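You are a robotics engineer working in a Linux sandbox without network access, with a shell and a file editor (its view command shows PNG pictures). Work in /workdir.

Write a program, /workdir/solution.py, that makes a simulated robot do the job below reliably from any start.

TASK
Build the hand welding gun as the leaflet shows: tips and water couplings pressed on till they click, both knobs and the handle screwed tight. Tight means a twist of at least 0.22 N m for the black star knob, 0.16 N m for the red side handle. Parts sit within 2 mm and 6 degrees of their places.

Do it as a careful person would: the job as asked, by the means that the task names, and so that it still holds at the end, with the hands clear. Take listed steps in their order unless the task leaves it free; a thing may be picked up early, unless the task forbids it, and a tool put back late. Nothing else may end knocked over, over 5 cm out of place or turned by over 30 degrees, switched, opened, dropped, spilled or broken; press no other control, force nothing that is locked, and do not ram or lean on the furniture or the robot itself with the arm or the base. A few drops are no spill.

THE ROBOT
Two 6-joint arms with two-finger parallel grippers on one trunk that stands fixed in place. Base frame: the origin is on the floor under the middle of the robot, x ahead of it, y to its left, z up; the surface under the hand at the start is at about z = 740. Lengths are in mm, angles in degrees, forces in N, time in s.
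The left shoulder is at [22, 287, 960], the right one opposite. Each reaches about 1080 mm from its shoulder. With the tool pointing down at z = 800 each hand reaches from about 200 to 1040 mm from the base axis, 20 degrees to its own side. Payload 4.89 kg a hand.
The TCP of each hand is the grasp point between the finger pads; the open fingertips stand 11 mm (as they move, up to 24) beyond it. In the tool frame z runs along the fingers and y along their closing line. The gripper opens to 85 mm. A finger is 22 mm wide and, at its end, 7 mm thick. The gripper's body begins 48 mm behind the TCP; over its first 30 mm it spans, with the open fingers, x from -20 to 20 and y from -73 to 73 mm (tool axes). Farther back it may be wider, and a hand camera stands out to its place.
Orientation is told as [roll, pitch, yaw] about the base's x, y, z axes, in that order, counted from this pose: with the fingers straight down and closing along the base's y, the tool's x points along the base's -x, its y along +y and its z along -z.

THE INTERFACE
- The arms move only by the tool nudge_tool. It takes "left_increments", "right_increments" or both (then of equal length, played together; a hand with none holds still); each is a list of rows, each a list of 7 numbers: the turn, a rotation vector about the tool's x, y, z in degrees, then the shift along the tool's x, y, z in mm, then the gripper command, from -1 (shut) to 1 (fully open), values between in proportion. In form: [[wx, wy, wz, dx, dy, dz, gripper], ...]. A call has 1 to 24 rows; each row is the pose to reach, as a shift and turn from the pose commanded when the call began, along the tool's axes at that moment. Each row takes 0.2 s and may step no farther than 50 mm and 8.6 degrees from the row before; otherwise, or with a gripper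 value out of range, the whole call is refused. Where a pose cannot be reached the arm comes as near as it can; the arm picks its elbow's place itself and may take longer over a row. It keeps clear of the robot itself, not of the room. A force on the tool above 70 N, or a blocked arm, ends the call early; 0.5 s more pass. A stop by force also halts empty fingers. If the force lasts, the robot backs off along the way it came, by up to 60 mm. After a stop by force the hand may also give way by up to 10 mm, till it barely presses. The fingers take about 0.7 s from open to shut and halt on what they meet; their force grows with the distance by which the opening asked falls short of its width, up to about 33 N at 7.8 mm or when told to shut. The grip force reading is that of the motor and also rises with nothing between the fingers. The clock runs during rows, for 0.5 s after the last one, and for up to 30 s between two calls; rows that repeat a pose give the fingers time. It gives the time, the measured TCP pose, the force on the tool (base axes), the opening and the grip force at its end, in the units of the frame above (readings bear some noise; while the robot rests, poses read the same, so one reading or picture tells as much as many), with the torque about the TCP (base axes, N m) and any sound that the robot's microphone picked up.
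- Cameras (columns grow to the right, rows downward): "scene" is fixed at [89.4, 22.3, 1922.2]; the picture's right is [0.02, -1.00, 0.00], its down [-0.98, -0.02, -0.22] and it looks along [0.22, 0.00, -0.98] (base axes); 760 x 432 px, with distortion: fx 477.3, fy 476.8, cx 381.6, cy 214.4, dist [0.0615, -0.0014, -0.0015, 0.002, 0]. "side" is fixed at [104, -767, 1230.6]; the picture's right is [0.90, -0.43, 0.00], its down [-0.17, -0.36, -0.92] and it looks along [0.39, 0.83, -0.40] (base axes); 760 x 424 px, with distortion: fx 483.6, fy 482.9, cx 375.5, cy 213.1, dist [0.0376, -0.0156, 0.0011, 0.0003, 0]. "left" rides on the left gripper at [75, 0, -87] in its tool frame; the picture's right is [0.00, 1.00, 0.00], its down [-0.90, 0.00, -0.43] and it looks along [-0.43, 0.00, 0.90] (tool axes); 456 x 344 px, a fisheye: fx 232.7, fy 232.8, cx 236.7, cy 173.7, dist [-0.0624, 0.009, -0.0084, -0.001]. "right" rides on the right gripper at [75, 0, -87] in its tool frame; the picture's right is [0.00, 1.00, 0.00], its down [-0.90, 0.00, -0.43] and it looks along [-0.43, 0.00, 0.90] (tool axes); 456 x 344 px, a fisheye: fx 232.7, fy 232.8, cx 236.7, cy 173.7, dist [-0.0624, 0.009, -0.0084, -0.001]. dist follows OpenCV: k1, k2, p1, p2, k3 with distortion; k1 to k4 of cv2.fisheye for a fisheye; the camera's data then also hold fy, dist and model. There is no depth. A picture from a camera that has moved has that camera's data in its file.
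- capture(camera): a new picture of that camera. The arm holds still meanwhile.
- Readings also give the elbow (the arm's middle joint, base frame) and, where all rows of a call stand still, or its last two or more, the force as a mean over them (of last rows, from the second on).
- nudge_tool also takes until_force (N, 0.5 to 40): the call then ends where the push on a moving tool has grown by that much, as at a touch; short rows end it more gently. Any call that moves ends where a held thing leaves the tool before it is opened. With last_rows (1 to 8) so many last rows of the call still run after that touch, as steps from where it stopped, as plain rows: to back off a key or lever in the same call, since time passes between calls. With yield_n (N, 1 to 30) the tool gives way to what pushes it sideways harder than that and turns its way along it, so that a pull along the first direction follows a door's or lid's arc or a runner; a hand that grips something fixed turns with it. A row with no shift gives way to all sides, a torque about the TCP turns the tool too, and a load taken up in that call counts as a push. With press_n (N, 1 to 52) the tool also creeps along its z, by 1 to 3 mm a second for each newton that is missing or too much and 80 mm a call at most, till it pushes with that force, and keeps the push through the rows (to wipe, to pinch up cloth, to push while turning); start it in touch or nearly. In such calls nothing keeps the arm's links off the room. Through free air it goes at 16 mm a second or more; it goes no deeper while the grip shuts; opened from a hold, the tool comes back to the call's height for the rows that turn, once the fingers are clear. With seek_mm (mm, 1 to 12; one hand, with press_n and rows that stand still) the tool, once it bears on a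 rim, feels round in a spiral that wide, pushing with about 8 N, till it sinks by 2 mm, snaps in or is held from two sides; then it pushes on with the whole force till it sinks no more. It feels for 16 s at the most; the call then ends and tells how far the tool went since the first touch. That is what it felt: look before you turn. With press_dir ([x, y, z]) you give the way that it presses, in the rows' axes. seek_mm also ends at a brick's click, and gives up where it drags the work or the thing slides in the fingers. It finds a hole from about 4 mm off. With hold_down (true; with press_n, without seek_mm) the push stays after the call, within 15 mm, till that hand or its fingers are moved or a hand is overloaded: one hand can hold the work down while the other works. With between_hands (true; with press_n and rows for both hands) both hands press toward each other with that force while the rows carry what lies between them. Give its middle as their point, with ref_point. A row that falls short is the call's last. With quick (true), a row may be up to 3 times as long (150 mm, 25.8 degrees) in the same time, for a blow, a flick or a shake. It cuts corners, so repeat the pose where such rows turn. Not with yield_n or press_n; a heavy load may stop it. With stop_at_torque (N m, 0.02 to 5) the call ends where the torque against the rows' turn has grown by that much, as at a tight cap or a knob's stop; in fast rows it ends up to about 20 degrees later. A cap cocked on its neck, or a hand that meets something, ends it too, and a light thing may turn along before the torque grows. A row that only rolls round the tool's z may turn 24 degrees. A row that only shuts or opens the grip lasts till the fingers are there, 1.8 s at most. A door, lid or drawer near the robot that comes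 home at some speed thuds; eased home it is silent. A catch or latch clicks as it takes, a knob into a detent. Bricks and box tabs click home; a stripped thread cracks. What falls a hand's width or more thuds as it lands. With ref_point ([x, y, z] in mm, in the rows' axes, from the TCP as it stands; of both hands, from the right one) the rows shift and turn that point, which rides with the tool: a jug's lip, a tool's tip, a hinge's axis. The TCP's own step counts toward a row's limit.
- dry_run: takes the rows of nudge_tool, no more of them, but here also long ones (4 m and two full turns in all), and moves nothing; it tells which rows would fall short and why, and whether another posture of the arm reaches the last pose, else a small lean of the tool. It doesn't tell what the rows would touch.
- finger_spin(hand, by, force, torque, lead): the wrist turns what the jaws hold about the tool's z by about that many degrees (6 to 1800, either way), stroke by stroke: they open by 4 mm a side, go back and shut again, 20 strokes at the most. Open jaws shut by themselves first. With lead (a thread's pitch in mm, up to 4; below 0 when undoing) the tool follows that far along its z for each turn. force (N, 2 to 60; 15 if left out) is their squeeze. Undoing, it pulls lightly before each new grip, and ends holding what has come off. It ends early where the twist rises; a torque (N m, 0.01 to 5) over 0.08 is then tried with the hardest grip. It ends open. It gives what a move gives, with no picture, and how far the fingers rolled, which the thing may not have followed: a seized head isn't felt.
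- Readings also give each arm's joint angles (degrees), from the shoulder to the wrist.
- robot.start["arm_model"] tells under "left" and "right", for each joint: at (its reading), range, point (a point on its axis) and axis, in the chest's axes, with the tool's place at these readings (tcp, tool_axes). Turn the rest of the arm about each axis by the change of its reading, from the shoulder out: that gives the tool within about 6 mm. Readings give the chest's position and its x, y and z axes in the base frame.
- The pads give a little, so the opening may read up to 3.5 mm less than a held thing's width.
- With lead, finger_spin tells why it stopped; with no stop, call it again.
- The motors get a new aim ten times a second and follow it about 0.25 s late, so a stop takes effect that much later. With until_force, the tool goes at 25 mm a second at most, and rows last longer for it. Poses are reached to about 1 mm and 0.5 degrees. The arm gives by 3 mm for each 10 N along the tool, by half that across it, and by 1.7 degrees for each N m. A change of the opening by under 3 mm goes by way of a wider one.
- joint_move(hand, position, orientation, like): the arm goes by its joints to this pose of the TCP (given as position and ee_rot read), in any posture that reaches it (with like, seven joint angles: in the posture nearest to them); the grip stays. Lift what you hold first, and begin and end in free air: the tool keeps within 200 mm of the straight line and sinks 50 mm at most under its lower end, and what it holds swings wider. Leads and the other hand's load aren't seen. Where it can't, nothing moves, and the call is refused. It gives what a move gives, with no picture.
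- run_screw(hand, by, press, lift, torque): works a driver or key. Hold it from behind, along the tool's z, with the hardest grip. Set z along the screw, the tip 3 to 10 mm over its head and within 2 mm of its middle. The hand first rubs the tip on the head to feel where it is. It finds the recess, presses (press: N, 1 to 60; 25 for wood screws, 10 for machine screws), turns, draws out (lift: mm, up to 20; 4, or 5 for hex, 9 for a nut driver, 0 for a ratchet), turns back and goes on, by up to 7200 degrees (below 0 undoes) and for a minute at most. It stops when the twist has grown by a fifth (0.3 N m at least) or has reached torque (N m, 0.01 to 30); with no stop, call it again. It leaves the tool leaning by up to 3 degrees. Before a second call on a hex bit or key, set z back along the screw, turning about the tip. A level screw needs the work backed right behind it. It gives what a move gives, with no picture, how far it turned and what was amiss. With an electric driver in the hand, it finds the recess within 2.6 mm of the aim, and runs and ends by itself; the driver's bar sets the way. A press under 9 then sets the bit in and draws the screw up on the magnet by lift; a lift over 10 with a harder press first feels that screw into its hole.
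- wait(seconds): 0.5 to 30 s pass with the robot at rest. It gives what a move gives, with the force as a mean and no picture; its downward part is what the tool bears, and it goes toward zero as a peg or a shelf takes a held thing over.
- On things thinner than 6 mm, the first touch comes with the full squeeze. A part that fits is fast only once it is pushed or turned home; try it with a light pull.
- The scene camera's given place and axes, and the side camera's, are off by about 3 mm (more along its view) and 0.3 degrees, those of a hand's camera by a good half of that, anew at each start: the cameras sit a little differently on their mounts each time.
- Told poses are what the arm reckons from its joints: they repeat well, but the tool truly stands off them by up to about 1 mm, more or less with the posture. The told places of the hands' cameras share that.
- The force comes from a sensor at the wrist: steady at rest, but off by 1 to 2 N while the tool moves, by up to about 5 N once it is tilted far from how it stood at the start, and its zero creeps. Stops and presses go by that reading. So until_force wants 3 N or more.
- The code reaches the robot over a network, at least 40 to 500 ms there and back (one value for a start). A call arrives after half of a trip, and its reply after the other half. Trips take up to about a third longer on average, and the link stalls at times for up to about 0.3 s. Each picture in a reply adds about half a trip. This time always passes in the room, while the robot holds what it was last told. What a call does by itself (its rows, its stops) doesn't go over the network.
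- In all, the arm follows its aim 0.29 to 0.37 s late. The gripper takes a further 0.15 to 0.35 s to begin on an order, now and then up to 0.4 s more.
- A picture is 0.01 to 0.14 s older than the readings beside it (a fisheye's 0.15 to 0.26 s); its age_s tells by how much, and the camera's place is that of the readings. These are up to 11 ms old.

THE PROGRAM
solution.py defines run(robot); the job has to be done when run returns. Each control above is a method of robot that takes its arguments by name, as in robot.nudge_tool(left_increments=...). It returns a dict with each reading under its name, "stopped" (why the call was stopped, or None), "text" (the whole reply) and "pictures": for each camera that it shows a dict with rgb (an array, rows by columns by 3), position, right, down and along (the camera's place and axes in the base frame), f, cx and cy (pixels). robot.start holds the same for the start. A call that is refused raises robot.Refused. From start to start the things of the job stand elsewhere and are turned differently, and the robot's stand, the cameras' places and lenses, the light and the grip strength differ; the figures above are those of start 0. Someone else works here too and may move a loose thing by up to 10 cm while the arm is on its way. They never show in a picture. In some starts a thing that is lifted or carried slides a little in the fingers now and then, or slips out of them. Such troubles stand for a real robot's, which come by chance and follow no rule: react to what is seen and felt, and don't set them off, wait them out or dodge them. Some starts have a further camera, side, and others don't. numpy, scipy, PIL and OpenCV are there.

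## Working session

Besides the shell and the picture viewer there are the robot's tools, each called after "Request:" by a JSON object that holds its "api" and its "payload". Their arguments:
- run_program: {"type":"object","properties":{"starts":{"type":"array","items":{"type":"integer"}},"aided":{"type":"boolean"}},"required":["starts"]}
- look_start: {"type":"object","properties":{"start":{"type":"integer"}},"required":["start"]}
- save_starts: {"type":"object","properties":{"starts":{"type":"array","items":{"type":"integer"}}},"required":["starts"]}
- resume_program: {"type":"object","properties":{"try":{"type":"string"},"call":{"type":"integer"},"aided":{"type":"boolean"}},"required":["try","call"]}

Start 0 reads:
time_s: 0.0
left_position: [542.5, 140.4, 1056.7]
left_ee_rot: [0.0, 0.0, 0.0]
left_ft_force: [0.0, 0.0, 0.0]
left_wrist_torque: [0.0, 0.0, 0.0]
left_gripper_width: 85.1
left_gripper_force: 0.1
left_joint angles: [16.2, 7.9, 0.0, 94.3, 102.1, 90.0, 16.2]
left_elbow: [114.0, 397.0, 1381.2]
right_position: [605.5, -278.7, 1103.7]
right_ee_rot: [0.0, 0.0, -0.1]
right_ft_force: [0.0, 0.0, 0.0]
right_wrist_torque: [0.0, 0.0, 0.0]
right_gripper_width: 85.1
right_gripper_force: 0.1
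right_joint angles: [0.8, 7.7, 0.0, 87.5, 95.2, 90.0, 0.8]
right_elbow: [117.0, -412.0, 1381.0]
chest position: [0.1, -0.0, 960.0]
chest axes: [[1.0, 0.0, 0.0], [0.0, 1.0, 0.0], [0.0, 0.0, 1.0]]
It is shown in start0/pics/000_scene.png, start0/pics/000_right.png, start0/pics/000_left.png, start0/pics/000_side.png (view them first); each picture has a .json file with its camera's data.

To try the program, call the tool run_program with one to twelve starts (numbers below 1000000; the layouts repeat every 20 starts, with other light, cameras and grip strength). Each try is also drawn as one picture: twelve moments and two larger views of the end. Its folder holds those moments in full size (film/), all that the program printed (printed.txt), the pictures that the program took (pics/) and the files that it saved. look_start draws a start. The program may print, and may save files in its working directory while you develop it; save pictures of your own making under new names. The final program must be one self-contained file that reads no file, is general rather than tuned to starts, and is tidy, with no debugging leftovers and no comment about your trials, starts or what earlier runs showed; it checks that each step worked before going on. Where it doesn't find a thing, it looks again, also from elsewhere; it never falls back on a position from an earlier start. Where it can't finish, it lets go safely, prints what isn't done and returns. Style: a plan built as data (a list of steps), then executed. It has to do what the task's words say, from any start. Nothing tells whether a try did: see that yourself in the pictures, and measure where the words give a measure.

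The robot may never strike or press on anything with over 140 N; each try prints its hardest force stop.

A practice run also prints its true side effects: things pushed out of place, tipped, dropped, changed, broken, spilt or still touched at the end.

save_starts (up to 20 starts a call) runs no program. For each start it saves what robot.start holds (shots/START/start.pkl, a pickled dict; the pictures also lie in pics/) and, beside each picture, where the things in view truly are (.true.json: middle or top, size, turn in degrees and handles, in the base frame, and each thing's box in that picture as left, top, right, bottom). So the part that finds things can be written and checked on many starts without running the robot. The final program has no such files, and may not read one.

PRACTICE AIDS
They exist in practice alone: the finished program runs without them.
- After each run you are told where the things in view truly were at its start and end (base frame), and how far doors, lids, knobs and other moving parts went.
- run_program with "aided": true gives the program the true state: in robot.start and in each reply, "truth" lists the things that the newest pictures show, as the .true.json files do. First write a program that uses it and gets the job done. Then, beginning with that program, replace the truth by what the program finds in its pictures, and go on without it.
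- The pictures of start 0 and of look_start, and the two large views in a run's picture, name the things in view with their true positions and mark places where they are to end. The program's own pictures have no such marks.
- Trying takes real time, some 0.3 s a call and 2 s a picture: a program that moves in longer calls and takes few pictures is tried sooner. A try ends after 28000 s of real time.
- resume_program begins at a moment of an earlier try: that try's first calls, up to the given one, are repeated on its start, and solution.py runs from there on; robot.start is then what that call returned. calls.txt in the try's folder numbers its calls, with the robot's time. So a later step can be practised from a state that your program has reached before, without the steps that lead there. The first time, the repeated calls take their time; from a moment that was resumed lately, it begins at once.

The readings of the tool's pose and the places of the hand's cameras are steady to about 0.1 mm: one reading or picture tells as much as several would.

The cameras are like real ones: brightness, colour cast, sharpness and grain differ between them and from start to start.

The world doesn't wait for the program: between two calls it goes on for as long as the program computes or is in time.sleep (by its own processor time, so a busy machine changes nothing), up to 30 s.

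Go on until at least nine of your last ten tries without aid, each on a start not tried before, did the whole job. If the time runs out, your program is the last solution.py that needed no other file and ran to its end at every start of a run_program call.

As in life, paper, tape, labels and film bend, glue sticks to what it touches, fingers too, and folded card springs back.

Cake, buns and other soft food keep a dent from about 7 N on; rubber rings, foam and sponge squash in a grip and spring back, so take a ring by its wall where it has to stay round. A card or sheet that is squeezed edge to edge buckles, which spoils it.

```bash
cd /workdir; ls -laR . | head -50; cat start0/pics/*.json; nproc; free -g; python3 -V
```

```text
.:
total 16
drwxr-xr-x  4 agent agent 4096 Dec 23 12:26 .
drwxr-xr-x 22 root  root  4096 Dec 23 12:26 ..
drwxr-xr-x  2 agent agent 4096 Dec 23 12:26 pics
drwxr-xr-x  3 agent agent 4096 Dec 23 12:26 start0

./pics:
total 8
drwxr-xr-x 2 agent agent 4096 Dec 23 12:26 .
drwxr-xr-x 4 agent agent 4096 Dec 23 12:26 ..

./start0:
total 12
drwxr-xr-x 3 agent agent 4096 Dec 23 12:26 .
drwxr-xr-x 4 agent agent 4096 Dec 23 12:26 ..
drwxr-xr-x 2 agent agent 4096 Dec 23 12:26 pics

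./start0/pics:
total 1404
drwxr-xr-x 2 agent agent   4096 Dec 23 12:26 .
drwxr-xr-x 3 agent agent   4096 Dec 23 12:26 ..
-rw-r--r-- 1 agent agent    271 Jan  1  1970 000_left.json
-rw-r--r-- 1 agent agent 258553 Jan  1  1970 000_left.png
-rw-r--r-- 1 agent agent    270 Jan  1  1970 000_right.json
-rw-r--r-- 1 agent agent 230545 Jan  1  1970 000_right.png
-rw-r--r-- 1 agent agent    270 Jan  1  1970 000_scene.json
-rw-r--r-- 1 agent agent 446215 Jan  1  1970 000_scene.png
-rw-r--r-- 1 agent agent    273 Jan  1  1970 000_side.json
-rw-r--r-- 1 agent agent 469105 Jan  1  1970 000_side.png
{"position": [468.4, 140.4, 1144.4], "right": [0.0007, 1.0, -0.0004], "down": [0.9023, -0.0005, 0.4312], "along": [0.4312, -0.0006, -0.9023], "f": 232.7, "cx": 236.7, "cy": 173.7, "fy": 232.8, "dist": [-0.0624, 0.009, -0.0084, -0.001], "model": "fisheye", "age_s": 0.202}{"position": [529.3, -278.5, 1191.5], "right": [0.0025, 1.0, -0.0002], "down": [0.902, -0.0022, 0.4318], "along": [0.4318, -0.0012, -0.902], "f": 232.7, "cx": 236.7, "cy": 173.7, "fy": 232.8, "dist": [-0.0624, 0.009, -0.0084, -0.001], "model": "fisheye", "age_s": 0.227}{"position": [89.4, 22.3, 1922.2], "right": [0.0177, -0.9998, 0.0], "down": [-0.9758, -0.0173, -0.2179], "along": [0.2178, 0.0039, -0.976], "f": 477.3, "cx": 381.6, "cy": 214.4, "fy": 476.8, "dist": [0.0615, -0.0014, -0.0015, 0.002, 0], "model": "radial", "age_s": 0.04}{"position": [104.0, -767.0, 1230.6], "right": [0.9037, -0.4283, 0.0], "down": [-0.1716, -0.362, -0.9162], "along": [0.3924, 0.828, -0.4006], "f": 483.6, "cx": 375.5, "cy": 213.1, "fy": 482.9, "dist": [0.0376, -0.0156, 0.0011, 0.0003, 0], "model": "radial", "age_s": 0.028}2
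               total        used        free      shared  buff/cache   available
Mem:               3           0           3           0           0           3
Swap:              0           0           0
Python 3.13.15
```

View /workdir/start0/pics/000_scene.png

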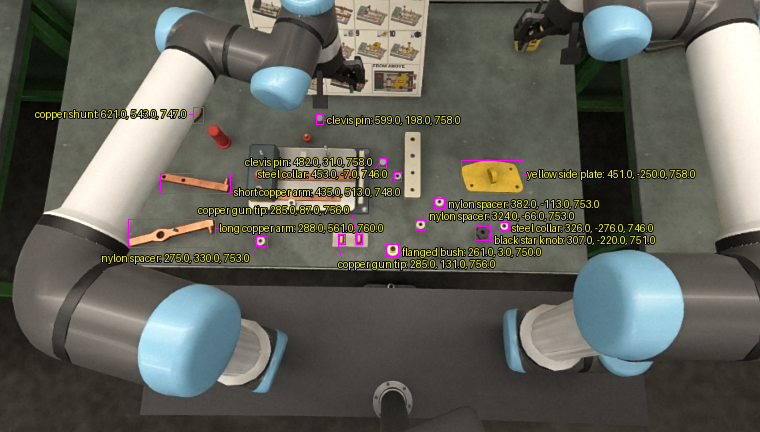

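View /workdir/start0/pics/000_right.png

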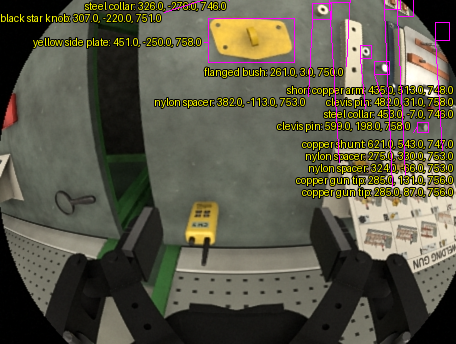

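View /workdir/start0/pics/000_left.png

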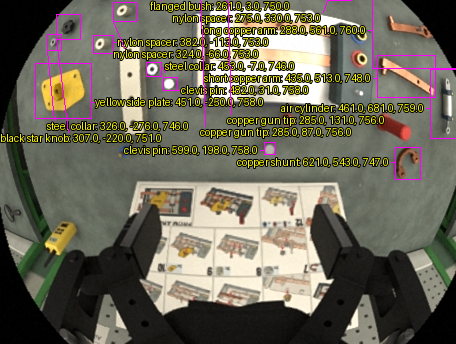

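View /workdir/start0/pics/000_side.png

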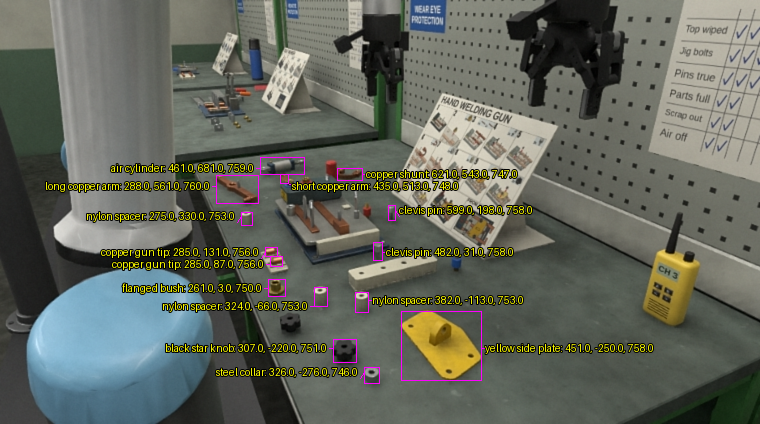

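Request:
{"api": "save_starts", "payload": {"starts": [0,1,2,3,4,5,6,7,8,9,10,11,12,13,14,15,16,17,18,19]}}

```text
shots/0: start.pkl, pics/000_scene.true.json, pics/000_right.true.json, pics/000_left.true.json, pics/000_side.true.json
shots/1: start.pkl, pics/000_scene.true.json, pics/000_right.true.json, pics/000_left.true.json, pics/000_side.true.json
shots/2: start.pkl, pics/000_scene.true.json, pics/000_right.true.json, pics/000_left.true.json, pics/000_side.true.json
shots/3: start.pkl, pics/000_scene.true.json, pics/000_right.true.json, pics/000_left.true.json, pics/000_side.true.json
shots/4: start.pkl, pics/000_scene.true.json, pics/000_right.true.json, pics/000_left.true.json, pics/000_side.true.json
shots/5: start.pkl, pics/000_scene.true.json, pics/000_right.true.json, pics/000_left.true.json, pics/000_side.true.json
shots/6: start.pkl, pics/000_scene.true.json, pics/000_right.true.json, pics/000_left.true.json, pics/000_side.true.json
shots/7: start.pkl, pics/000_scene.true.json, pics/000_right.true.json, pics/000_left.true.json, pics/000_side.true.json
shots/8: start.pkl, pics/000_scene.true.json, pics/000_right.true.json, pics/000_left.true.json, pics/000_side.true.json
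shots/9: start.pkl, pics/000_scene.true.json, pics/000_right.true.json, pics/000_left.true.json, pics/000_side.true.json
shots/10: start.pkl, pics/000_scene.true.json, pics/000_right.true.json, pics/000_left.true.json, pics/000_side.true.json
shots/11: start.pkl, pics/000_scene.true.json, pics/000_right.true.json, pics/000_left.true.json, pics/000_side.true.json
shots/12: start.pkl, pics/000_scene.true.json, pics/000_right.true.json, pics/000_left.true.json, pics/000_side.true.json
shots/13: start.pkl, pics/000_scene.true.json, pics/000_right.true.json, pics/000_left.true.json, pics/000_side.true.json
shots/14: start.pkl, pics/000_scene.true.json, pics/000_right.true.json, pics/000_left.true.json, pics/000_side.true.json
shots/15: start.pkl, pics/000_scene.true.json, pics/000_right.true.json, pics/000_left.true.json, pics/000_side.true.json
shots/16: start.pkl, pics/000_scene.true.json, pics/000_right.true.json, pics/000_left.true.json, pics/000_side.true.json
shots/17: start.pkl, pics/000_scene.true.json, pics/000_right.true.json, pics/000_left.true.json, pics/000_side.true.json
shots/18: start.pkl, pics/000_scene.true.json, pics/000_right.true.json, pics/000_left.true.json, pics/000_side.true.json
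shots/19: start.pkl, pics/000_scene.true.json, pics/000_right.true.json, pics/000_left.true.json, pics/000_side.true.json
```

```bash
cd /workdir; ls -R shots/0; for f in shots/0/pics/*.true.json; do echo $f; cat $f; echo; done; python3 -c "
import pickle
d=pickle.load(open('shots/0/start.pkl','rb'))
for k,v in d.items():
    if k!='pictures': print(k,':',v)
for k,v in d['pictures'].items(): print(k,{a:b for a,b in v.items() if a!='rgb'})
"; pip list 2>/dev/null
```

```text
shots/0:
pics
start.pkl

shots/0/pics:
000_left.json
000_left.png
000_left.true.json
000_right.json
000_right.png
000_right.true.json
000_scene.json
000_scene.png
000_scene.true.json
000_side.json
000_side.png
000_side.true.json
shots/0/pics/000_left.true.json
{"time_s": 0.0, "things": [{"name": "flanged bush", "centre": [261.0, 3.0, 750.0], "size": [30.0, 30.0, 21.0], "yaw": -161.0, "tilt": 0, "foot_top_z": [740.0, 761.0], "box": [150, -30, 173, -12]}, {"name": "short copper arm", "centre": [435.0, 513.0, 748.0], "size": [181.0, 16.0, 35.0], "yaw": -99.0, "tilt": 90, "foot_top_z": [740.0, 756.0], "box": [377, 55, 435, 97]}, {"name": "long copper arm", "centre": [288.0, 561.0, 760.0], "size": [224.0, 40.0, 42.0], "yaw": -75.0, "tilt": 90, "foot_top_z": [740.0, 780.0], "box": [372, -7, 456, 68]}, {"name": "air cylinder", "centre": [461.0, 681.0, 759.0], "size": [34.0, 152.0, 39.0], "yaw": -79.0, "tilt": 0, "foot_top_z": [740.0, 779.0], "box": [430, 69, 461, 138]}, {"name": "clevis pin", "centre": [482.0, 31.0, 758.0], "size": [18.0, 18.0, 36.0], "yaw": -167.0, "tilt": 0, "foot_top_z": [740.0, 776.0], "box": [163, 77, 177, 90]}, {"name": "clevis pin", "centre": [599.0, 198.0, 758.0], "size": [18.0, 18.0, 36.0], "yaw": -19.0, "tilt": 0, "foot_top_z": [740.0, 776.0], "box": [264, 142, 275, 154]}, {"name":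 "copper shunt", "centre": [621.0, 543.0, 747.0], "size": [60.0, 77.0, 14.0], "yaw": -136.0, "tilt": 0, "foot_top_z": [740.0, 754.0], "box": [395, 147, 420, 179]}, {"name": "steel collar", "centre": [326.0, -276.0, 746.0], "size": [20.0, 20.0, 12.0], "yaw": 78.0, "tilt": 0, "foot_top_z": [740.0, 752.0], "box": [47, 34, 61, 50]}, {"name": "steel collar", "centre": [453.0, -7.0, 746.0], "size": [20.0, 20.0, 12.0], "yaw": -77.0, "tilt": 0, "foot_top_z": [740.0, 752.0], "box": [146, 62, 161, 76]}, {"name": "nylon spacer", "centre": [275.0, 330.0, 753.0], "size": [22.0, 22.0, 26.0], "yaw": 104.0, "tilt": 0, "foot_top_z": [740.0, 766.0], "box": [327, -20, 351, 0]}, {"name": "nylon spacer", "centre": [382.0, -113.0, 753.0], "size": [22.0, 22.0, 26.0], "yaw": -148.0, "tilt": 0, "foot_top_z": [740.0, 766.0], "box": [93, 35, 113, 53]}, {"name": "nylon spacer", "centre": [324.0, -66.0, 753.0], "size": [22.0, 22.0, 26.0], "yaw": 175.0, "tilt": 0, "foot_top_z": [740.0, 766.0], "box": [113, 2, 136, 21]}, {"name": "yellow side plate", "centre": [451.0, -250.0, 758.0], "size": [106.0, 140.0, 37.0], "yaw": 17.0, "tilt": 0, "foot_top_z": [740.0, 777.0], "box": [35, 63, 91, 118]}, {"name": "copper gun tip", "centre": [285.0, 131.0, 756.0], "size": [16.0, 16.0, 23.0], "yaw": -90.0, "tilt": 90, "foot_top_z": [747.0, 765.0], "box": [227, -28, 236, -15]}, {"name": "copper gun tip", "centre": [285.0, 87.0, 756.0], "size": [16.0, 16.0, 23.0], "yaw": -90.0, "tilt": 90, "foot_top_z": [747.0, 765.0], "box": [200, -26, 211, -14]}, {"name": "black star knob", "centre": [307.0, -220.0, 751.0], "size": [35.0, 32.0, 22.0], "yaw": -140.0, "tilt": 0, "foot_top_z": [740.0, 762.0], "box": [56, 14, 80, 39]}]}
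shots/0/pics/000_right.true.json
{"time_s": 0.0, "things": [{"name": "flanged bush", "centre": [261.0, 3.0, 750.0], "size": [30.0, 30.0, 21.0], "yaw": -161.0, "tilt": 0, "foot_top_z": [740.0, 761.0], "box": [350, -27, 373, -8]}, {"name": "short copper arm", "centre": [435.0, 513.0, 748.0], "size": [181.0, 16.0, 35.0], "yaw": -99.0, "tilt": 90, "foot_top_z": [740.0, 756.0], "box": [463, 83, 468, 93]}, {"name": "long copper arm", "centre": [288.0, 561.0, 760.0], "size": [224.0, 40.0, 42.0], "yaw": -75.0, "tilt": 90, "foot_top_z": [740.0, 780.0]}, {"name": "air cylinder", "centre": [461.0, 681.0, 759.0], "size": [34.0, 152.0, 39.0], "yaw": -79.0, "tilt": 0, "foot_top_z": [740.0, 779.0]}, {"name": "clevis pin", "centre": [482.0, 31.0, 758.0], "size": [18.0, 18.0, 36.0], "yaw": -167.0, "tilt": 0, "foot_top_z": [740.0, 776.0], "box": [374, 61, 389, 74]}, {"name": "clevis pin", "centre": [599.0, 198.0, 758.0], "size": [18.0, 18.0, 36.0], "yaw": -19.0, "tilt": 0, "foot_top_z": [740.0, 776.0], "box": [417, 122, 428, 132]}, {"name": "copper shunt", "centre": [621.0, 543.0, 747.0], "size": [60.0, 77.0, 14.0], "yaw": -136.0, "tilt": 0, "foot_top_z": [740.0, 754.0], "box": [460, 133, 473, 158]}, {"name": "steel collar", "centre": [326.0, -276.0, 746.0], "size": [20.0, 20.0, 12.0], "yaw": 78.0, "tilt": 0, "foot_top_z": [740.0, 752.0], "box": [233, -23, 244, -14]}, {"name": "steel collar", "centre": [453.0, -7.0, 746.0], "size": [20.0, 20.0, 12.0], "yaw": -77.0, "tilt": 0, "foot_top_z": [740.0, 752.0], "box": [360, 45, 371, 58]}, {"name": "nylon spacer", "centre": [275.0, 330.0, 753.0], "size": [22.0, 22.0, 26.0], "yaw": 104.0, "tilt": 0, "foot_top_z": [740.0, 766.0], "box": [435, 22, 449, 40]}, {"name": "nylon spacer", "centre": [382.0, -113.0, 753.0], "size": [22.0, 22.0, 26.0], "yaw":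 -148.0, "tilt": 0, "foot_top_z": [740.0, 766.0], "box": [312, 3, 331, 19]}, {"name": "nylon spacer", "centre": [324.0, -66.0, 753.0], "size": [22.0, 22.0, 26.0], "yaw": 175.0, "tilt": 0, "foot_top_z": [740.0, 766.0], "box": [329, -16, 350, 2]}, {"name": "yellow side plate", "centre": [451.0, -250.0, 758.0], "size": [106.0, 140.0, 37.0], "yaw": 17.0, "tilt": 0, "foot_top_z": [740.0, 777.0], "box": [208, 18, 294, 62]}, {"name": "copper gun tip", "centre": [285.0, 131.0, 756.0], "size": [16.0, 16.0, 23.0], "yaw": -90.0, "tilt": 90, "foot_top_z": [747.0, 765.0], "box": [397, -1, 413, 16]}, {"name": "copper gun tip", "centre": [285.0, 87.0, 756.0], "size": [16.0, 16.0, 23.0], "yaw": -90.0, "tilt": 90, "foot_top_z": [747.0, 765.0], "box": [384, -7, 400, 9]}, {"name": "black star knob", "centre": [307.0, -220.0, 751.0], "size": [35.0, 32.0, 22.0], "yaw": -140.0, "tilt": 0, "foot_top_z": [740.0, 762.0], "box": [257, -34, 278, -18]}]}
shots/0/pics/000_scene.true.json
{"time_s": 0.0, "things": [{"name": "flanged bush", "centre": [261.0, 3.0, 750.0], "size": [30.0, 30.0, 21.0], "yaw": -161.0, "tilt": 0, "foot_top_z": [740.0, 761.0], "box": [386, 244, 398, 256]}, {"name": "short copper arm", "centre": [435.0, 513.0, 748.0], "size": [181.0, 16.0, 35.0], "yaw": -99.0, "tilt": 90, "foot_top_z": [740.0, 756.0], "box": [160, 173, 230, 193]}, {"name": "long copper arm", "centre": [288.0, 561.0, 760.0], "size": [224.0, 40.0, 42.0], "yaw": -75.0, "tilt": 90, "foot_top_z": [740.0, 780.0], "box": [128, 219, 215, 247]}, {"name": "air cylinder", "centre": [461.0, 681.0, 759.0], "size": [34.0, 152.0, 39.0], "yaw": -79.0, "tilt": 0, "foot_top_z": [740.0, 779.0]}, {"name": "clevis pin", "centre": [482.0, 31.0, 758.0], "size": [18.0, 18.0, 36.0], "yaw": -167.0, "tilt": 0, "foot_top_z": [740.0, 776.0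], "box": [379, 158, 386, 167]}, {"name": "clevis pin", "centre": [599.0, 198.0, 758.0], "size": [18.0, 18.0, 36.0], "yaw": -19.0, "tilt": 0, "foot_top_z": [740.0, 776.0], "box": [316, 114, 323, 124]}, {"name": "copper shunt", "centre": [621.0, 543.0, 747.0], "size": [60.0, 77.0, 14.0], "yaw": -136.0, "tilt": 0, "foot_top_z": [740.0, 754.0], "box": [193, 107, 203, 123]}, {"name": "steel collar", "centre": [326.0, -276.0, 746.0], "size": [20.0, 20.0, 12.0], "yaw": 78.0, "tilt": 0, "foot_top_z": [740.0, 752.0], "box": [499, 222, 508, 230]}, {"name": "steel collar", "centre": [453.0, -7.0, 746.0], "size": [20.0, 20.0, 12.0], "yaw": -77.0, "tilt": 0, "foot_top_z": [740.0, 752.0], "box": [394, 172, 401, 181]}, {"name": "nylon spacer", "centre": [275.0, 330.0, 753.0], "size": [22.0, 22.0, 26.0], "yaw": 104.0, "tilt": 0, "foot_top_z": [740.0, 766.0], "box": [256, 236, 267, 246]}, {"name": "nylon spacer", "centre": [382.0, -113.0, 753.0], "size": [22.0, 22.0, 26.0], "yaw": -148.0, "tilt": 0, "foot_top_z": [740.0, 766.0], "box": [434, 198, 444, 208]}, {"name": "nylon spacer", "centre": [324.0, -66.0, 753.0], "size": [22.0, 22.0, 26.0], "yaw": 175.0, "tilt": 0, "foot_top_z": [740.0, 766.0], "box": [415, 220, 425, 230]}, {"name": "yellow side plate", "centre": [451.0, -250.0, 758.0], "size": [106.0, 140.0, 37.0], "yaw": 17.0, "tilt": 0, "foot_top_z": [740.0, 777.0], "box": [461, 160, 523, 193]}, {"name": "copper gun tip", "centre": [285.0, 131.0, 756.0], "size": [16.0, 16.0, 23.0], "yaw": -90.0, "tilt": 90, "foot_top_z": [747.0, 765.0], "box": [338, 234, 345, 244]}, {"name": "copper gun tip", "centre": [285.0, 87.0, 756.0], "size": [16.0, 16.0, 23.0], "yaw": -90.0, "tilt": 90, "foot_top_z": [747.0, 765.0], "box": [356, 234, 362, 244]}, {"name": "black star knob", "centre": [307.0,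 -220.0, 751.0], "size": [35.0, 32.0, 22.0], "yaw": -140.0, "tilt": 0, "foot_top_z": [740.0, 762.0], "box": [475, 226, 490, 240]}]}
shots/0/pics/000_side.true.json
{"time_s": 0.0, "things": [{"name": "flanged bush", "centre": [261.0, 3.0, 750.0], "size": [30.0, 30.0, 21.0], "yaw": -161.0, "tilt": 0, "foot_top_z": [740.0, 761.0], "box": [268, 279, 285, 296]}, {"name": "short copper arm", "centre": [435.0, 513.0, 748.0], "size": [181.0, 16.0, 35.0], "yaw": -99.0, "tilt": 90, "foot_top_z": [740.0, 756.0], "box": [280, 174, 288, 183]}, {"name": "long copper arm", "centre": [288.0, 561.0, 760.0], "size": [224.0, 40.0, 42.0], "yaw": -75.0, "tilt": 90, "foot_top_z": [740.0, 780.0], "box": [216, 175, 258, 203]}, {"name": "air cylinder", "centre": [461.0, 681.0, 759.0], "size": [34.0, 152.0, 39.0], "yaw": -79.0, "tilt": 0, "foot_top_z": [740.0, 779.0], "box": [260, 157, 304, 174]}, {"name": "clevis pin", "centre": [482.0, 31.0, 758.0], "size": [18.0, 18.0, 36.0], "yaw": -167.0, "tilt": 0, "foot_top_z": [740.0, 776.0], "box": [373, 242, 382, 260]}, {"name": "clevis pin", "centre": [599.0, 198.0, 758.0], "size": [18.0, 18.0, 36.0], "yaw": -19.0, "tilt": 0, "foot_top_z": [740.0, 776.0], "box": [388, 205, 395, 220]}, {"name": "copper shunt", "centre": [621.0, 543.0, 747.0], "size": [60.0, 77.0, 14.0], "yaw": -136.0, "tilt": 0, "foot_top_z": [740.0, 754.0], "box": [337, 168, 362, 180]}, {"name": "steel collar", "centre": [326.0, -276.0, 746.0], "size": [20.0, 20.0, 12.0], "yaw": 78.0, "tilt": 0, "foot_top_z": [740.0, 752.0], "box": [364, 367, 379, 383]}, {"name": "steel collar", "centre": [453.0, -7.0, 746.0], "size": [20.0, 20.0, 12.0], "yaw": -77.0, "tilt": 0, "foot_top_z": [740.0, 752.0]}, {"name": "nylon spacer", "centre": [275.0, 330.0, 753.0], "size": [22.0, 22.0, 26.0], "yaw":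 104.0, "tilt": 0, "foot_top_z": [740.0, 766.0], "box": [241, 212, 252, 225]}, {"name": "nylon spacer", "centre": [382.0, -113.0, 753.0], "size": [22.0, 22.0, 26.0], "yaw": -148.0, "tilt": 0, "foot_top_z": [740.0, 766.0], "box": [355, 292, 368, 312]}, {"name": "nylon spacer", "centre": [324.0, -66.0, 753.0], "size": [22.0, 22.0, 26.0], "yaw": 175.0, "tilt": 0, "foot_top_z": [740.0, 766.0], "box": [314, 287, 327, 306]}, {"name": "yellow side plate", "centre": [451.0, -250.0, 758.0], "size": [106.0, 140.0, 37.0], "yaw": 17.0, "tilt": 0, "foot_top_z": [740.0, 777.0], "box": [401, 311, 481, 380]}, {"name": "copper gun tip", "centre": [285.0, 131.0, 756.0], "size": [16.0, 16.0, 23.0], "yaw": -90.0, "tilt": 90, "foot_top_z": [747.0, 765.0], "box": [265, 247, 277, 256]}, {"name": "copper gun tip", "centre": [285.0, 87.0, 756.0], "size": [16.0, 16.0, 23.0], "yaw": -90.0, "tilt": 90, "foot_top_z": [747.0, 765.0], "box": [270, 256, 282, 266]}, {"name": "black star knob", "centre": [307.0, -220.0, 751.0], "size": [35.0, 32.0, 22.0], "yaw": -140.0, "tilt": 0, "foot_top_z": [740.0, 762.0], "box": [333, 339, 356, 362]}]}
stopped : None
text : time_s: 0.0
left_position: [542.5, 140.4, 1056.7]
left_ee_rot: [0.0, 0.0, 0.0]
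left_ft_force: [0.0, 0.0, 0.0]
left_wrist_torque: [0.0, 0.0, 0.0]
left_gripper_width: 85.1
left_gripper_force: 0.1
left_joint angles: [16.2, 7.9, 0.0, 94.3, 102.1, 90.0, 16.2]
left_elbow: [114.0, 397.0, 1381.2]
right_position: [605.5, -278.7, 1103.7]
right_ee_rot: [0.0, 0.0, -0.1]
right_ft_force: [0.0, 0.0, 0.0]
right_wrist_torque: [0.0, 0.0, 0.0]
right_gripper_width: 85.1
right_gripper_force: 0.1
right_joint angles: [0.8, 7.7, 0.0, 87.5, 95.2, 90.0, 0.8]
right_elbow: [117.0, -412.0, 1381.0]
chest position: [0.1, -0.0, 960.0]
chest axes: [[1.0, 0.0, 0.0], [0.0, 1.0, 0.0], [0.0, 0.0, 1.0]]
time_s : 0.0
left_position : [542.5, 140.4, 1056.7]
left_ee_rot : [0.0, 0.0, 0.0]
left_ft_force : [0.0, 0.0, 0.0]
left_wrist_torque : [0.0, 0.0, 0.0]
left_gripper_width : 85.1
left_gripper_force : 0.1
left_joint angles : [16.2, 7.9, 0.0, 94.3, 102.1, 90.0, 16.2]
left_elbow : [114.0, 397.0, 1381.2]
right_position : [605.5, -278.7, 1103.7]
right_ee_rot : [0.0, 0.0, -0.1]
right_ft_force : [0.0, 0.0, 0.0]
right_wrist_torque : [0.0, 0.0, 0.0]
right_gripper_width : 85.1
right_gripper_force : 0.1
right_joint angles : [0.8, 7.7, 0.0, 87.5, 95.2, 90.0, 0.8]
right_elbow : [117.0, -412.0, 1381.0]
chest position : [0.1, -0.0, 960.0]
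chest axes : [[1.0, 0.0, 0.0], [0.0, 1.0, 0.0], [0.0, 0.0, 1.0]]
arm_model : {'left': {'at': [16.18, 7.86, 0.0, 94.27, 102.13, 89.99, 16.21], 'range': [[-170.0, 170.0], [-95.0, 112.0], [0.0, 0.0], [2.0, 164.0], [-66.0, 273.0], [-170.0, 170.0], [-175.0, 175.0]], 'point': [[60.0, 420.0, 0.0], [21.5, 287.5, 0.0], [21.5, 287.5, 0.0], [113.9, 397.1, 421.0], [482.0, 290.2, 338.6], [446.6, 168.3, 338.6], [542.6, 140.4, 238.6]], 'axis': [[0.0, 0.0, -1.0], [0.2787, 0.9604, 0.0], [0.0, 0.0, 0.0], [0.2787, 0.9604, 0.0], [-0.2787, -0.9604, 0.0], [0.9604, -0.2787, -0.0001], [0.0002, 0.0002, 1.0]], 'slides': [False, False, False, False, False, False, False], 'tcp': [542.6, 140.4, 96.5], 'tool_axes': [[-1.0, -0.0004, 0.0002], [-0.0004, 1.0, -0.0002], [-0.0002, -0.0002, -1.0]]}, 'right': {'at': [0.76, 7.68, 0.0, 87.51, 95.22, 90.0, 0.84], 'range': [[-170.0, 170.0], [-95.0, 112.0], [0.0, 0.0], [2.0, 164.0], [-66.0, 273.0], [-170.0, 170.0], [-175.0, 175.0]], 'point': [[60.0, -420.0, 0.0], [58.2, -282.0, 0.0], [58.2, -282.0, 0.0], [116.7, -412.3, 421.2], [507.1, -407.1, 385.7], [505.4, -280.1, 385.7], [605.4, -278.8, 285.8]], 'axis': [[0.0, 0.0, 1.0], [-0.0133, 0.9999, 0.0], [0.0, 0.0, 0.0], [-0.0133, 0.9999, 0.0], [0.0133, -0.9999, 0.0], [-0.9999, -0.0133, -0.0005], [0.0005, 0.0, -1.0]], 'slides': [False, False, False, False, False, False, False], 'tcp': [605.5, -278.8, 143.7], 'tool_axes': [[-1.0, 0.0014, -0.0005], [0.0014, 1.0, 0.0], [0.0005, 0.0, -1.0]]}}
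scene {'position': array([  89.4,   22.3, 1922.2]), 'right': array([ 0.0177, -0.9998,  0.    ]), 'down': array([-0.9758, -0.0173, -0.2179]), 'along': array([ 0.2178,  0.0039, -0.976 ]), 'f': 477.3, 'cx': 381.6, 'cy': 214.4, 'fy': 476.8, 'dist': array([ 0.0615, -0.0014, -0.0015,  0.002 ,  0.    ]), 'model': 'radial', 'age_s': 0.04}
right {'position': array([ 529.3, -278.5, 1191.5]), 'right': array([ 2.5e-03,  1.0e+00, -2.0e-04]), 'down': array([ 0.902 , -0.0022,  0.4318]), 'along': array([ 0.4318, -0.0012, -0.902 ]), 'f': 232.7, 'cx': 236.7, 'cy': 173.7, 'fy': 232.8, 'dist': array([-0.0624,  0.009 , -0.0084, -0.001 ]), 'model': 'fisheye', 'age_s': 0.227}
left {'position': array([ 468.4,  140.4, 1144.4]), 'right': array([ 7.e-04,  1.e+00, -4.e-04]), 'down': array([ 9.023e-01, -5.000e-04,  4.312e-01]), 'along': array([ 4.312e-01, -6.000e-04, -9.023e-01]), 'f': 232.7, 'cx': 236.7, 'cy': 173.7, 'fy': 232.8, 'dist': array([-0.0624,  0.009 , -0.0084, -0.001 ]), 'model': 'fisheye', 'age_s': 0.202}
side {'position': array([ 104. , -767. , 1230.6]), 'right': array([ 0.9037, -0.4283,  0.    ]), 'down': array([-0.1716, -0.362 , -0.9162]), 'along': array([ 0.3924,  0.828 , -0.4006]), 'f': 483.6, 'cx': 375.5, 'cy': 213.1, 'fy': 482.9, 'dist': array([ 0.0376, -0.0156,  0.0011,  0.0003,  0.    ]), 'model': 'radial', 'age_s': 0.028}
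```

```bash
cd /workdir; python3 -c "
import json
for s in range(20):
    import glob
    seen={}
    for f in glob.glob(f'shots/{s}/pics/*.true.json'):
        for t in json.load(open(f))['things']:
            seen[(t['name'],tuple(t['centre']))]=t
    print('START',s,[f.split('_')[-1] for f in glob.glob(f'shots/{s}/pics/*.png')])
    if s<5:
      for k in sorted(seen): t=seen[k]; print('  ',t['name'],t['centre'],t['size'],t['yaw'],t['tilt'],t['foot_top_z'])
"
python3 -c "
from PIL import Image
ims=[Image.open(f'shots/{s}/pics/000_scene.png') for s in range(20)]
for k in range(2):
    W=Image.new('RGB',(760*2,432*3))
    for i in range(6):
        W.paste(ims[k*6+i].resize((760,432)),((i%2)*760,(i//2)*432))
    W.save(f'm{k}.png')
print([i.size for i in ims])
import numpy,scipy,cv2; print(numpy.__version__,scipy.__version__,cv2.__version__)
"; which gcc g++ cc; python3 -c "import matplotlib"; python3 -c "import torch"; python3 -c "import sklearn"; python3 -c "import numba"
```

```text
START 0 ['scene.png', 'left.png', 'right.png', 'side.png']
   air cylinder [461.0, 681.0, 759.0] [34.0, 152.0, 39.0] -79.0 0 [740.0, 779.0]
   black star knob [307.0, -220.0, 751.0] [35.0, 32.0, 22.0] -140.0 0 [740.0, 762.0]
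   clevis pin [482.0, 31.0, 758.0] [18.0, 18.0, 36.0] -167.0 0 [740.0, 776.0]
   clevis pin [599.0, 198.0, 758.0] [18.0, 18.0, 36.0] -19.0 0 [740.0, 776.0]
   copper gun tip [285.0, 87.0, 756.0] [16.0, 16.0, 23.0] -90.0 90 [747.0, 765.0]
   copper gun tip [285.0, 131.0, 756.0] [16.0, 16.0, 23.0] -90.0 90 [747.0, 765.0]
   copper shunt [621.0, 543.0, 747.0] [60.0, 77.0, 14.0] -136.0 0 [740.0, 754.0]
   flanged bush [261.0, 3.0, 750.0] [30.0, 30.0, 21.0] -161.0 0 [740.0, 761.0]
   long copper arm [288.0, 561.0, 760.0] [224.0, 40.0, 42.0] -75.0 90 [740.0, 780.0]
   nylon spacer [275.0, 330.0, 753.0] [22.0, 22.0, 26.0] 104.0 0 [740.0, 766.0]
   nylon spacer [324.0, -66.0, 753.0] [22.0, 22.0, 26.0] 175.0 0 [740.0, 766.0]
   nylon spacer [382.0, -113.0, 753.0] [22.0, 22.0, 26.0] -148.0 0 [740.0, 766.0]
   short copper arm [435.0, 513.0, 748.0] [181.0, 16.0, 35.0] -99.0 90 [740.0, 756.0]
   steel collar [326.0, -276.0, 746.0] [20.0, 20.0, 12.0] 78.0 0 [740.0, 752.0]
   steel collar [453.0, -7.0, 746.0] [20.0, 20.0, 12.0] -77.0 0 [740.0, 752.0]
   yellow side plate [451.0, -250.0, 758.0] [106.0, 140.0, 37.0] 17.0 0 [740.0, 777.0]
START 1 ['scene.png', 'left.png', 'right.png', 'side.png']
   air cylinder [522.0, 737.0, 759.0] [34.0, 152.0, 39.0] 8.0 0 [740.0, 779.0]
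   black star knob [530.0, 104.0, 752.0] [35.0, 32.0, 22.0] 122.0 4 [739.0, 764.0]
   clevis pin [331.0, 285.0, 758.0] [18.0, 18.0, 36.0] 55.0 0 [740.0, 776.0]
   clevis pin [537.0, -232.0, 758.0] [18.0, 18.0, 36.0] -117.0 0 [740.0, 776.0]
   copper gun tip [334.0, 138.0, 756.0] [16.0, 16.0, 23.0] -90.0 90 [747.0, 765.0]
   copper gun tip [335.0, 182.0, 756.0] [16.0, 16.0, 23.0] -90.0 90 [747.0, 765.0]
   copper shunt [772.0, 648.0, 747.0] [60.0, 77.0, 14.0] 110.0 0 [740.0, 754.0]
   flanged bush [613.0, -225.0, 750.0] [30.0, 30.0, 21.0] 6.0 0 [740.0, 761.0]
   long copper arm [317.0, 504.0, 760.0] [224.0, 40.0, 42.0] -88.0 90 [740.0, 780.0]
   nylon spacer [336.0, -275.0, 753.0] [22.0, 22.0, 26.0] 123.0 0 [740.0, 766.0]
   nylon spacer [339.0, -10.0, 753.0] [22.0, 22.0, 26.0] 55.0 0 [740.0, 766.0]
   nylon spacer [370.0, 234.0, 753.0] [22.0, 22.0, 26.0] 64.0 0 [740.0, 766.0]
   short copper arm [407.0, 554.0, 748.0] [181.0, 16.0, 35.0] -93.0 90 [740.0, 756.0]
   steel collar [371.0, -203.0, 746.0] [20.0, 20.0, 12.0] -149.0 0 [740.0, 752.0]
   steel collar [637.0, 192.0, 746.0] [20.0, 20.0, 12.0] 36.0 0 [740.0, 752.0]
   yellow side plate [476.0, -88.0, 758.0] [106.0, 140.0, 37.0] -73.0 0 [740.0, 777.0]
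START 2 ['scene.png', 'left.png', 'right.png', 'side.png']
   air cylinder [545.0, 338.0, 759.0] [34.0, 152.0, 39.0] -84.0 0 [740.0, 779.0]
   black star knob [353.0, -239.0, 751.0] [35.0, 32.0, 22.0] -84.0 0 [740.0, 762.0]
   clevis pin [321.0, 218.0, 758.0] [18.0, 18.0, 36.0] -107.0 0 [740.0, 776.0]
   clevis pin [671.0, -50.0, 758.0] [18.0, 18.0, 36.0] 83.0 0 [740.0, 776.0]
   copper gun tip [334.0, 38.0, 756.0] [16.0, 16.0, 23.0] -90.0 90 [747.0, 765.0]
   copper gun tip [335.0, 82.0, 756.0] [16.0, 16.0, 23.0] -90.0 90 [747.0, 765.0]
   copper shunt [572.0, 480.0, 747.0] [60.0, 77.0, 14.0] 86.0 0 [740.0, 754.0]
   flanged bush [420.0, -229.0, 750.0] [30.0, 30.0, 21.0] -44.0 0 [740.0, 761.0]
   long copper arm [362.0, 518.0, 760.0] [224.0, 40.0, 42.0] -91.0 90 [740.0, 780.0]
   nylon spacer [310.0, -67.0, 753.0] [22.0, 22.0, 26.0] 78.0 0 [740.0, 766.0]
   nylon spacer [532.0, -25.0, 753.0] [22.0, 22.0, 26.0] 72.0 0 [740.0, 766.0]
   nylon spacer [603.0, -29.0, 753.0] [22.0, 22.0, 26.0] -6.0 0 [740.0, 766.0]
   short copper arm [481.0, 480.0, 748.0] [181.0, 16.0, 35.0] -84.0 90 [740.0, 756.0]
   steel collar [292.0, -1.0, 746.0] [20.0, 20.0, 12.0] -80.0 0 [740.0, 752.0]
   steel collar [583.0, -171.0, 746.0] [20.0, 20.0, 12.0] -95.0 0 [740.0, 752.0]
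   yellow side plate [580.0, -288.0, 758.0] [106.0, 140.0, 37.0] -51.0 0 [740.0, 777.0]
START 3 ['scene.png', 'left.png', 'right.png', 'side.png']
   air cylinder [626.0, 420.0, 759.0] [34.0, 152.0, 39.0] 179.0 0 [740.0, 779.0]
   black star knob [299.0, -56.0, 751.0] [35.0, 32.0, 22.0] -108.0 0 [740.0, 762.0]
   clevis pin [300.0, 331.0, 758.0] [18.0, 18.0, 36.0] 158.0 0 [740.0, 776.0]
   clevis pin [662.0, 90.0, 758.0] [18.0, 18.0, 36.0] 88.0 0 [740.0, 776.0]
   copper gun tip [335.0, 137.0, 756.0] [16.0, 16.0, 23.0] -90.0 90 [747.0, 765.0]
   copper gun tip [335.0, 181.0, 756.0] [16.0, 16.0, 23.0] -90.0 90 [747.0, 765.0]
   copper shunt [762.0, 577.0, 747.0] [60.0, 77.0, 14.0] 75.0 0 [740.0, 754.0]
   flanged bush [573.0, -235.0, 750.0] [30.0, 30.0, 21.0] 27.0 0 [740.0, 761.0]
   long copper arm [343.0, 628.0, 760.0] [224.0, 40.0, 42.0] -106.0 90 [740.0, 780.0]
   nylon spacer [319.0, -237.0, 753.0] [22.0, 22.0, 26.0] 151.0 0 [740.0, 766.0]
   nylon spacer [442.0, -197.0, 753.0] [22.0, 22.0, 26.0] 98.0 0 [740.0, 766.0]
   nylon spacer [654.0, 306.0, 753.0] [22.0, 22.0, 26.0] 147.0 0 [740.0, 766.0]
   short copper arm [431.0, 537.0, 748.0] [181.0, 16.0, 35.0] -92.0 90 [740.0, 756.0]
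   steel collar [466.0, 63.0, 746.0] [20.0, 20.0, 12.0] -140.0 0 [740.0, 752.0]
   steel collar [515.0, 79.0, 746.0] [20.0, 20.0, 12.0] 138.0 0 [740.0, 752.0]
   yellow side plate [506.0, -89.0, 758.0] [106.0, 140.0, 37.0] -117.0 0 [740.0, 777.0]
START 4 ['scene.png', 'left.png', 'right.png', 'side.png']
   air cylinder [596.0, 580.0, 759.0] [34.0, 152.0, 39.0] 13.0 0 [740.0, 779.0]
   black star knob [277.0, -269.0, 751.0] [35.0, 32.0, 22.0] -133.0 0 [740.0, 762.0]
   clevis pin [297.0, 13.0, 758.0] [18.0, 18.0, 36.0] -78.0 0 [740.0, 776.0]
   clevis pin [343.0, -35.0, 758.0] [18.0, 18.0, 36.0] -173.0 0 [740.0, 776.0]
   copper gun tip [285.0, 87.0, 756.0] [16.0, 16.0, 23.0] -90.0 90 [747.0, 765.0]
   copper gun tip [285.0, 131.0, 756.0] [16.0, 16.0, 23.0] -90.0 90 [747.0, 765.0]
   copper shunt [472.0, 436.0, 747.0] [60.0, 77.0, 14.0] -126.0 0 [740.0, 754.0]
   flanged bush [565.0, 60.0, 750.0] [30.0, 30.0, 21.0] 36.0 0 [740.0, 761.0]
   long copper arm [288.0, 410.0, 760.0] [224.0, 40.0, 42.0] -84.0 90 [740.0, 780.0]
   nylon spacer [356.0, -119.0, 753.0] [22.0, 22.0, 26.0] 24.0 0 [740.0, 766.0]
   nylon spacer [542.0, 8.0, 753.0] [22.0, 22.0, 26.0] -110.0 0 [740.0, 766.0]
   nylon spacer [620.0, 33.0, 753.0] [22.0, 22.0, 26.0] -68.0 0 [740.0, 766.0]
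   short copper arm [360.0, 482.0, 748.0] [181.0, 16.0, 35.0] -88.0 90 [740.0, 756.0]
   steel collar [323.0, -163.0, 746.0] [20.0, 20.0, 12.0] 101.0 0 [740.0, 752.0]
   steel collar [621.0, -87.0, 746.0] [20.0, 20.0, 12.0] 144.0 0 [740.0, 752.0]
   yellow side plate [553.0, -240.0, 758.0] [106.0, 140.0, 37.0] 84.0 0 [740.0, 777.0]
START 5 ['scene.png', 'left.png', 'right.png', 'side.png']
START 6 ['scene.png', 'left.png', 'right.png', 'side.png']
START 7 ['scene.png', 'left.png', 'right.png', 'side.png']
START 8 ['scene.png', 'left.png', 'right.png', 'side.png']
START 9 ['scene.png', 'left.png', 'right.png', 'side.png']
START 10 ['scene.png', 'left.png', 'right.png', 'side.png']
START 11 ['scene.png', 'left.png', 'right.png', 'side.png']
START 12 ['scene.png', 'left.png', 'right.png', 'side.png']
START 13 ['scene.png', 'left.png', 'right.png', 'side.png']
START 14 ['scene.png', 'left.png', 'right.png', 'side.png']
START 15 ['scene.png', 'left.png', 'right.png', 'side.png']
START 16 ['scene.png', 'left.png', 'right.png', 'side.png']
START 17 ['scene.png', 'left.png', 'right.png', 'side.png']
START 18 ['scene.png', 'left.png', 'right.png', 'side.png']
START 19 ['scene.png', 'left.png', 'right.png', 'side.png']
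[(760, 432), (760, 432), (760, 432), (760, 432), (760, 432), (760, 432), (760, 432), (760, 432), (760, 432), (760, 432), (760, 432), (760, 432), (760, 432), (760, 432), (760, 432), (760, 432), (760, 432), (760, 432), (760, 432), (760, 432)]
2.3.5 1.16.1 4.12.0which: no gcc in (/usr/local/sbin:/usr/local/bin:/usr/sbin:/usr/bin:/sbin:/bin)
which: no g++ in (/usr/local/sbin:/usr/local/bin:/usr/sbin:/usr/bin:/sbin:/bin)
which: no cc in (/usr/local/sbin:/usr/local/bin:/usr/sbin:/usr/bin:/sbin:/bin)
Traceback (most recent call last):
  File "<string>", line 1, in <module>
    import matplotlib
ModuleNotFoundError: No module named 'matplotlib'
Traceback (most recent call last):
  File "<string>", line 1, in <module>
    import torch
ModuleNotFoundError: No module named 'torch'
Traceback (most recent call last):
  File "<string>", line 1, in <module>
    import sklearn
ModuleNotFoundError: No module named 'sklearn'
Traceback (most recent call last):
  File "<string>", line 1, in <module>
    import numba
ModuleNotFoundError: No module named 'numba'
```

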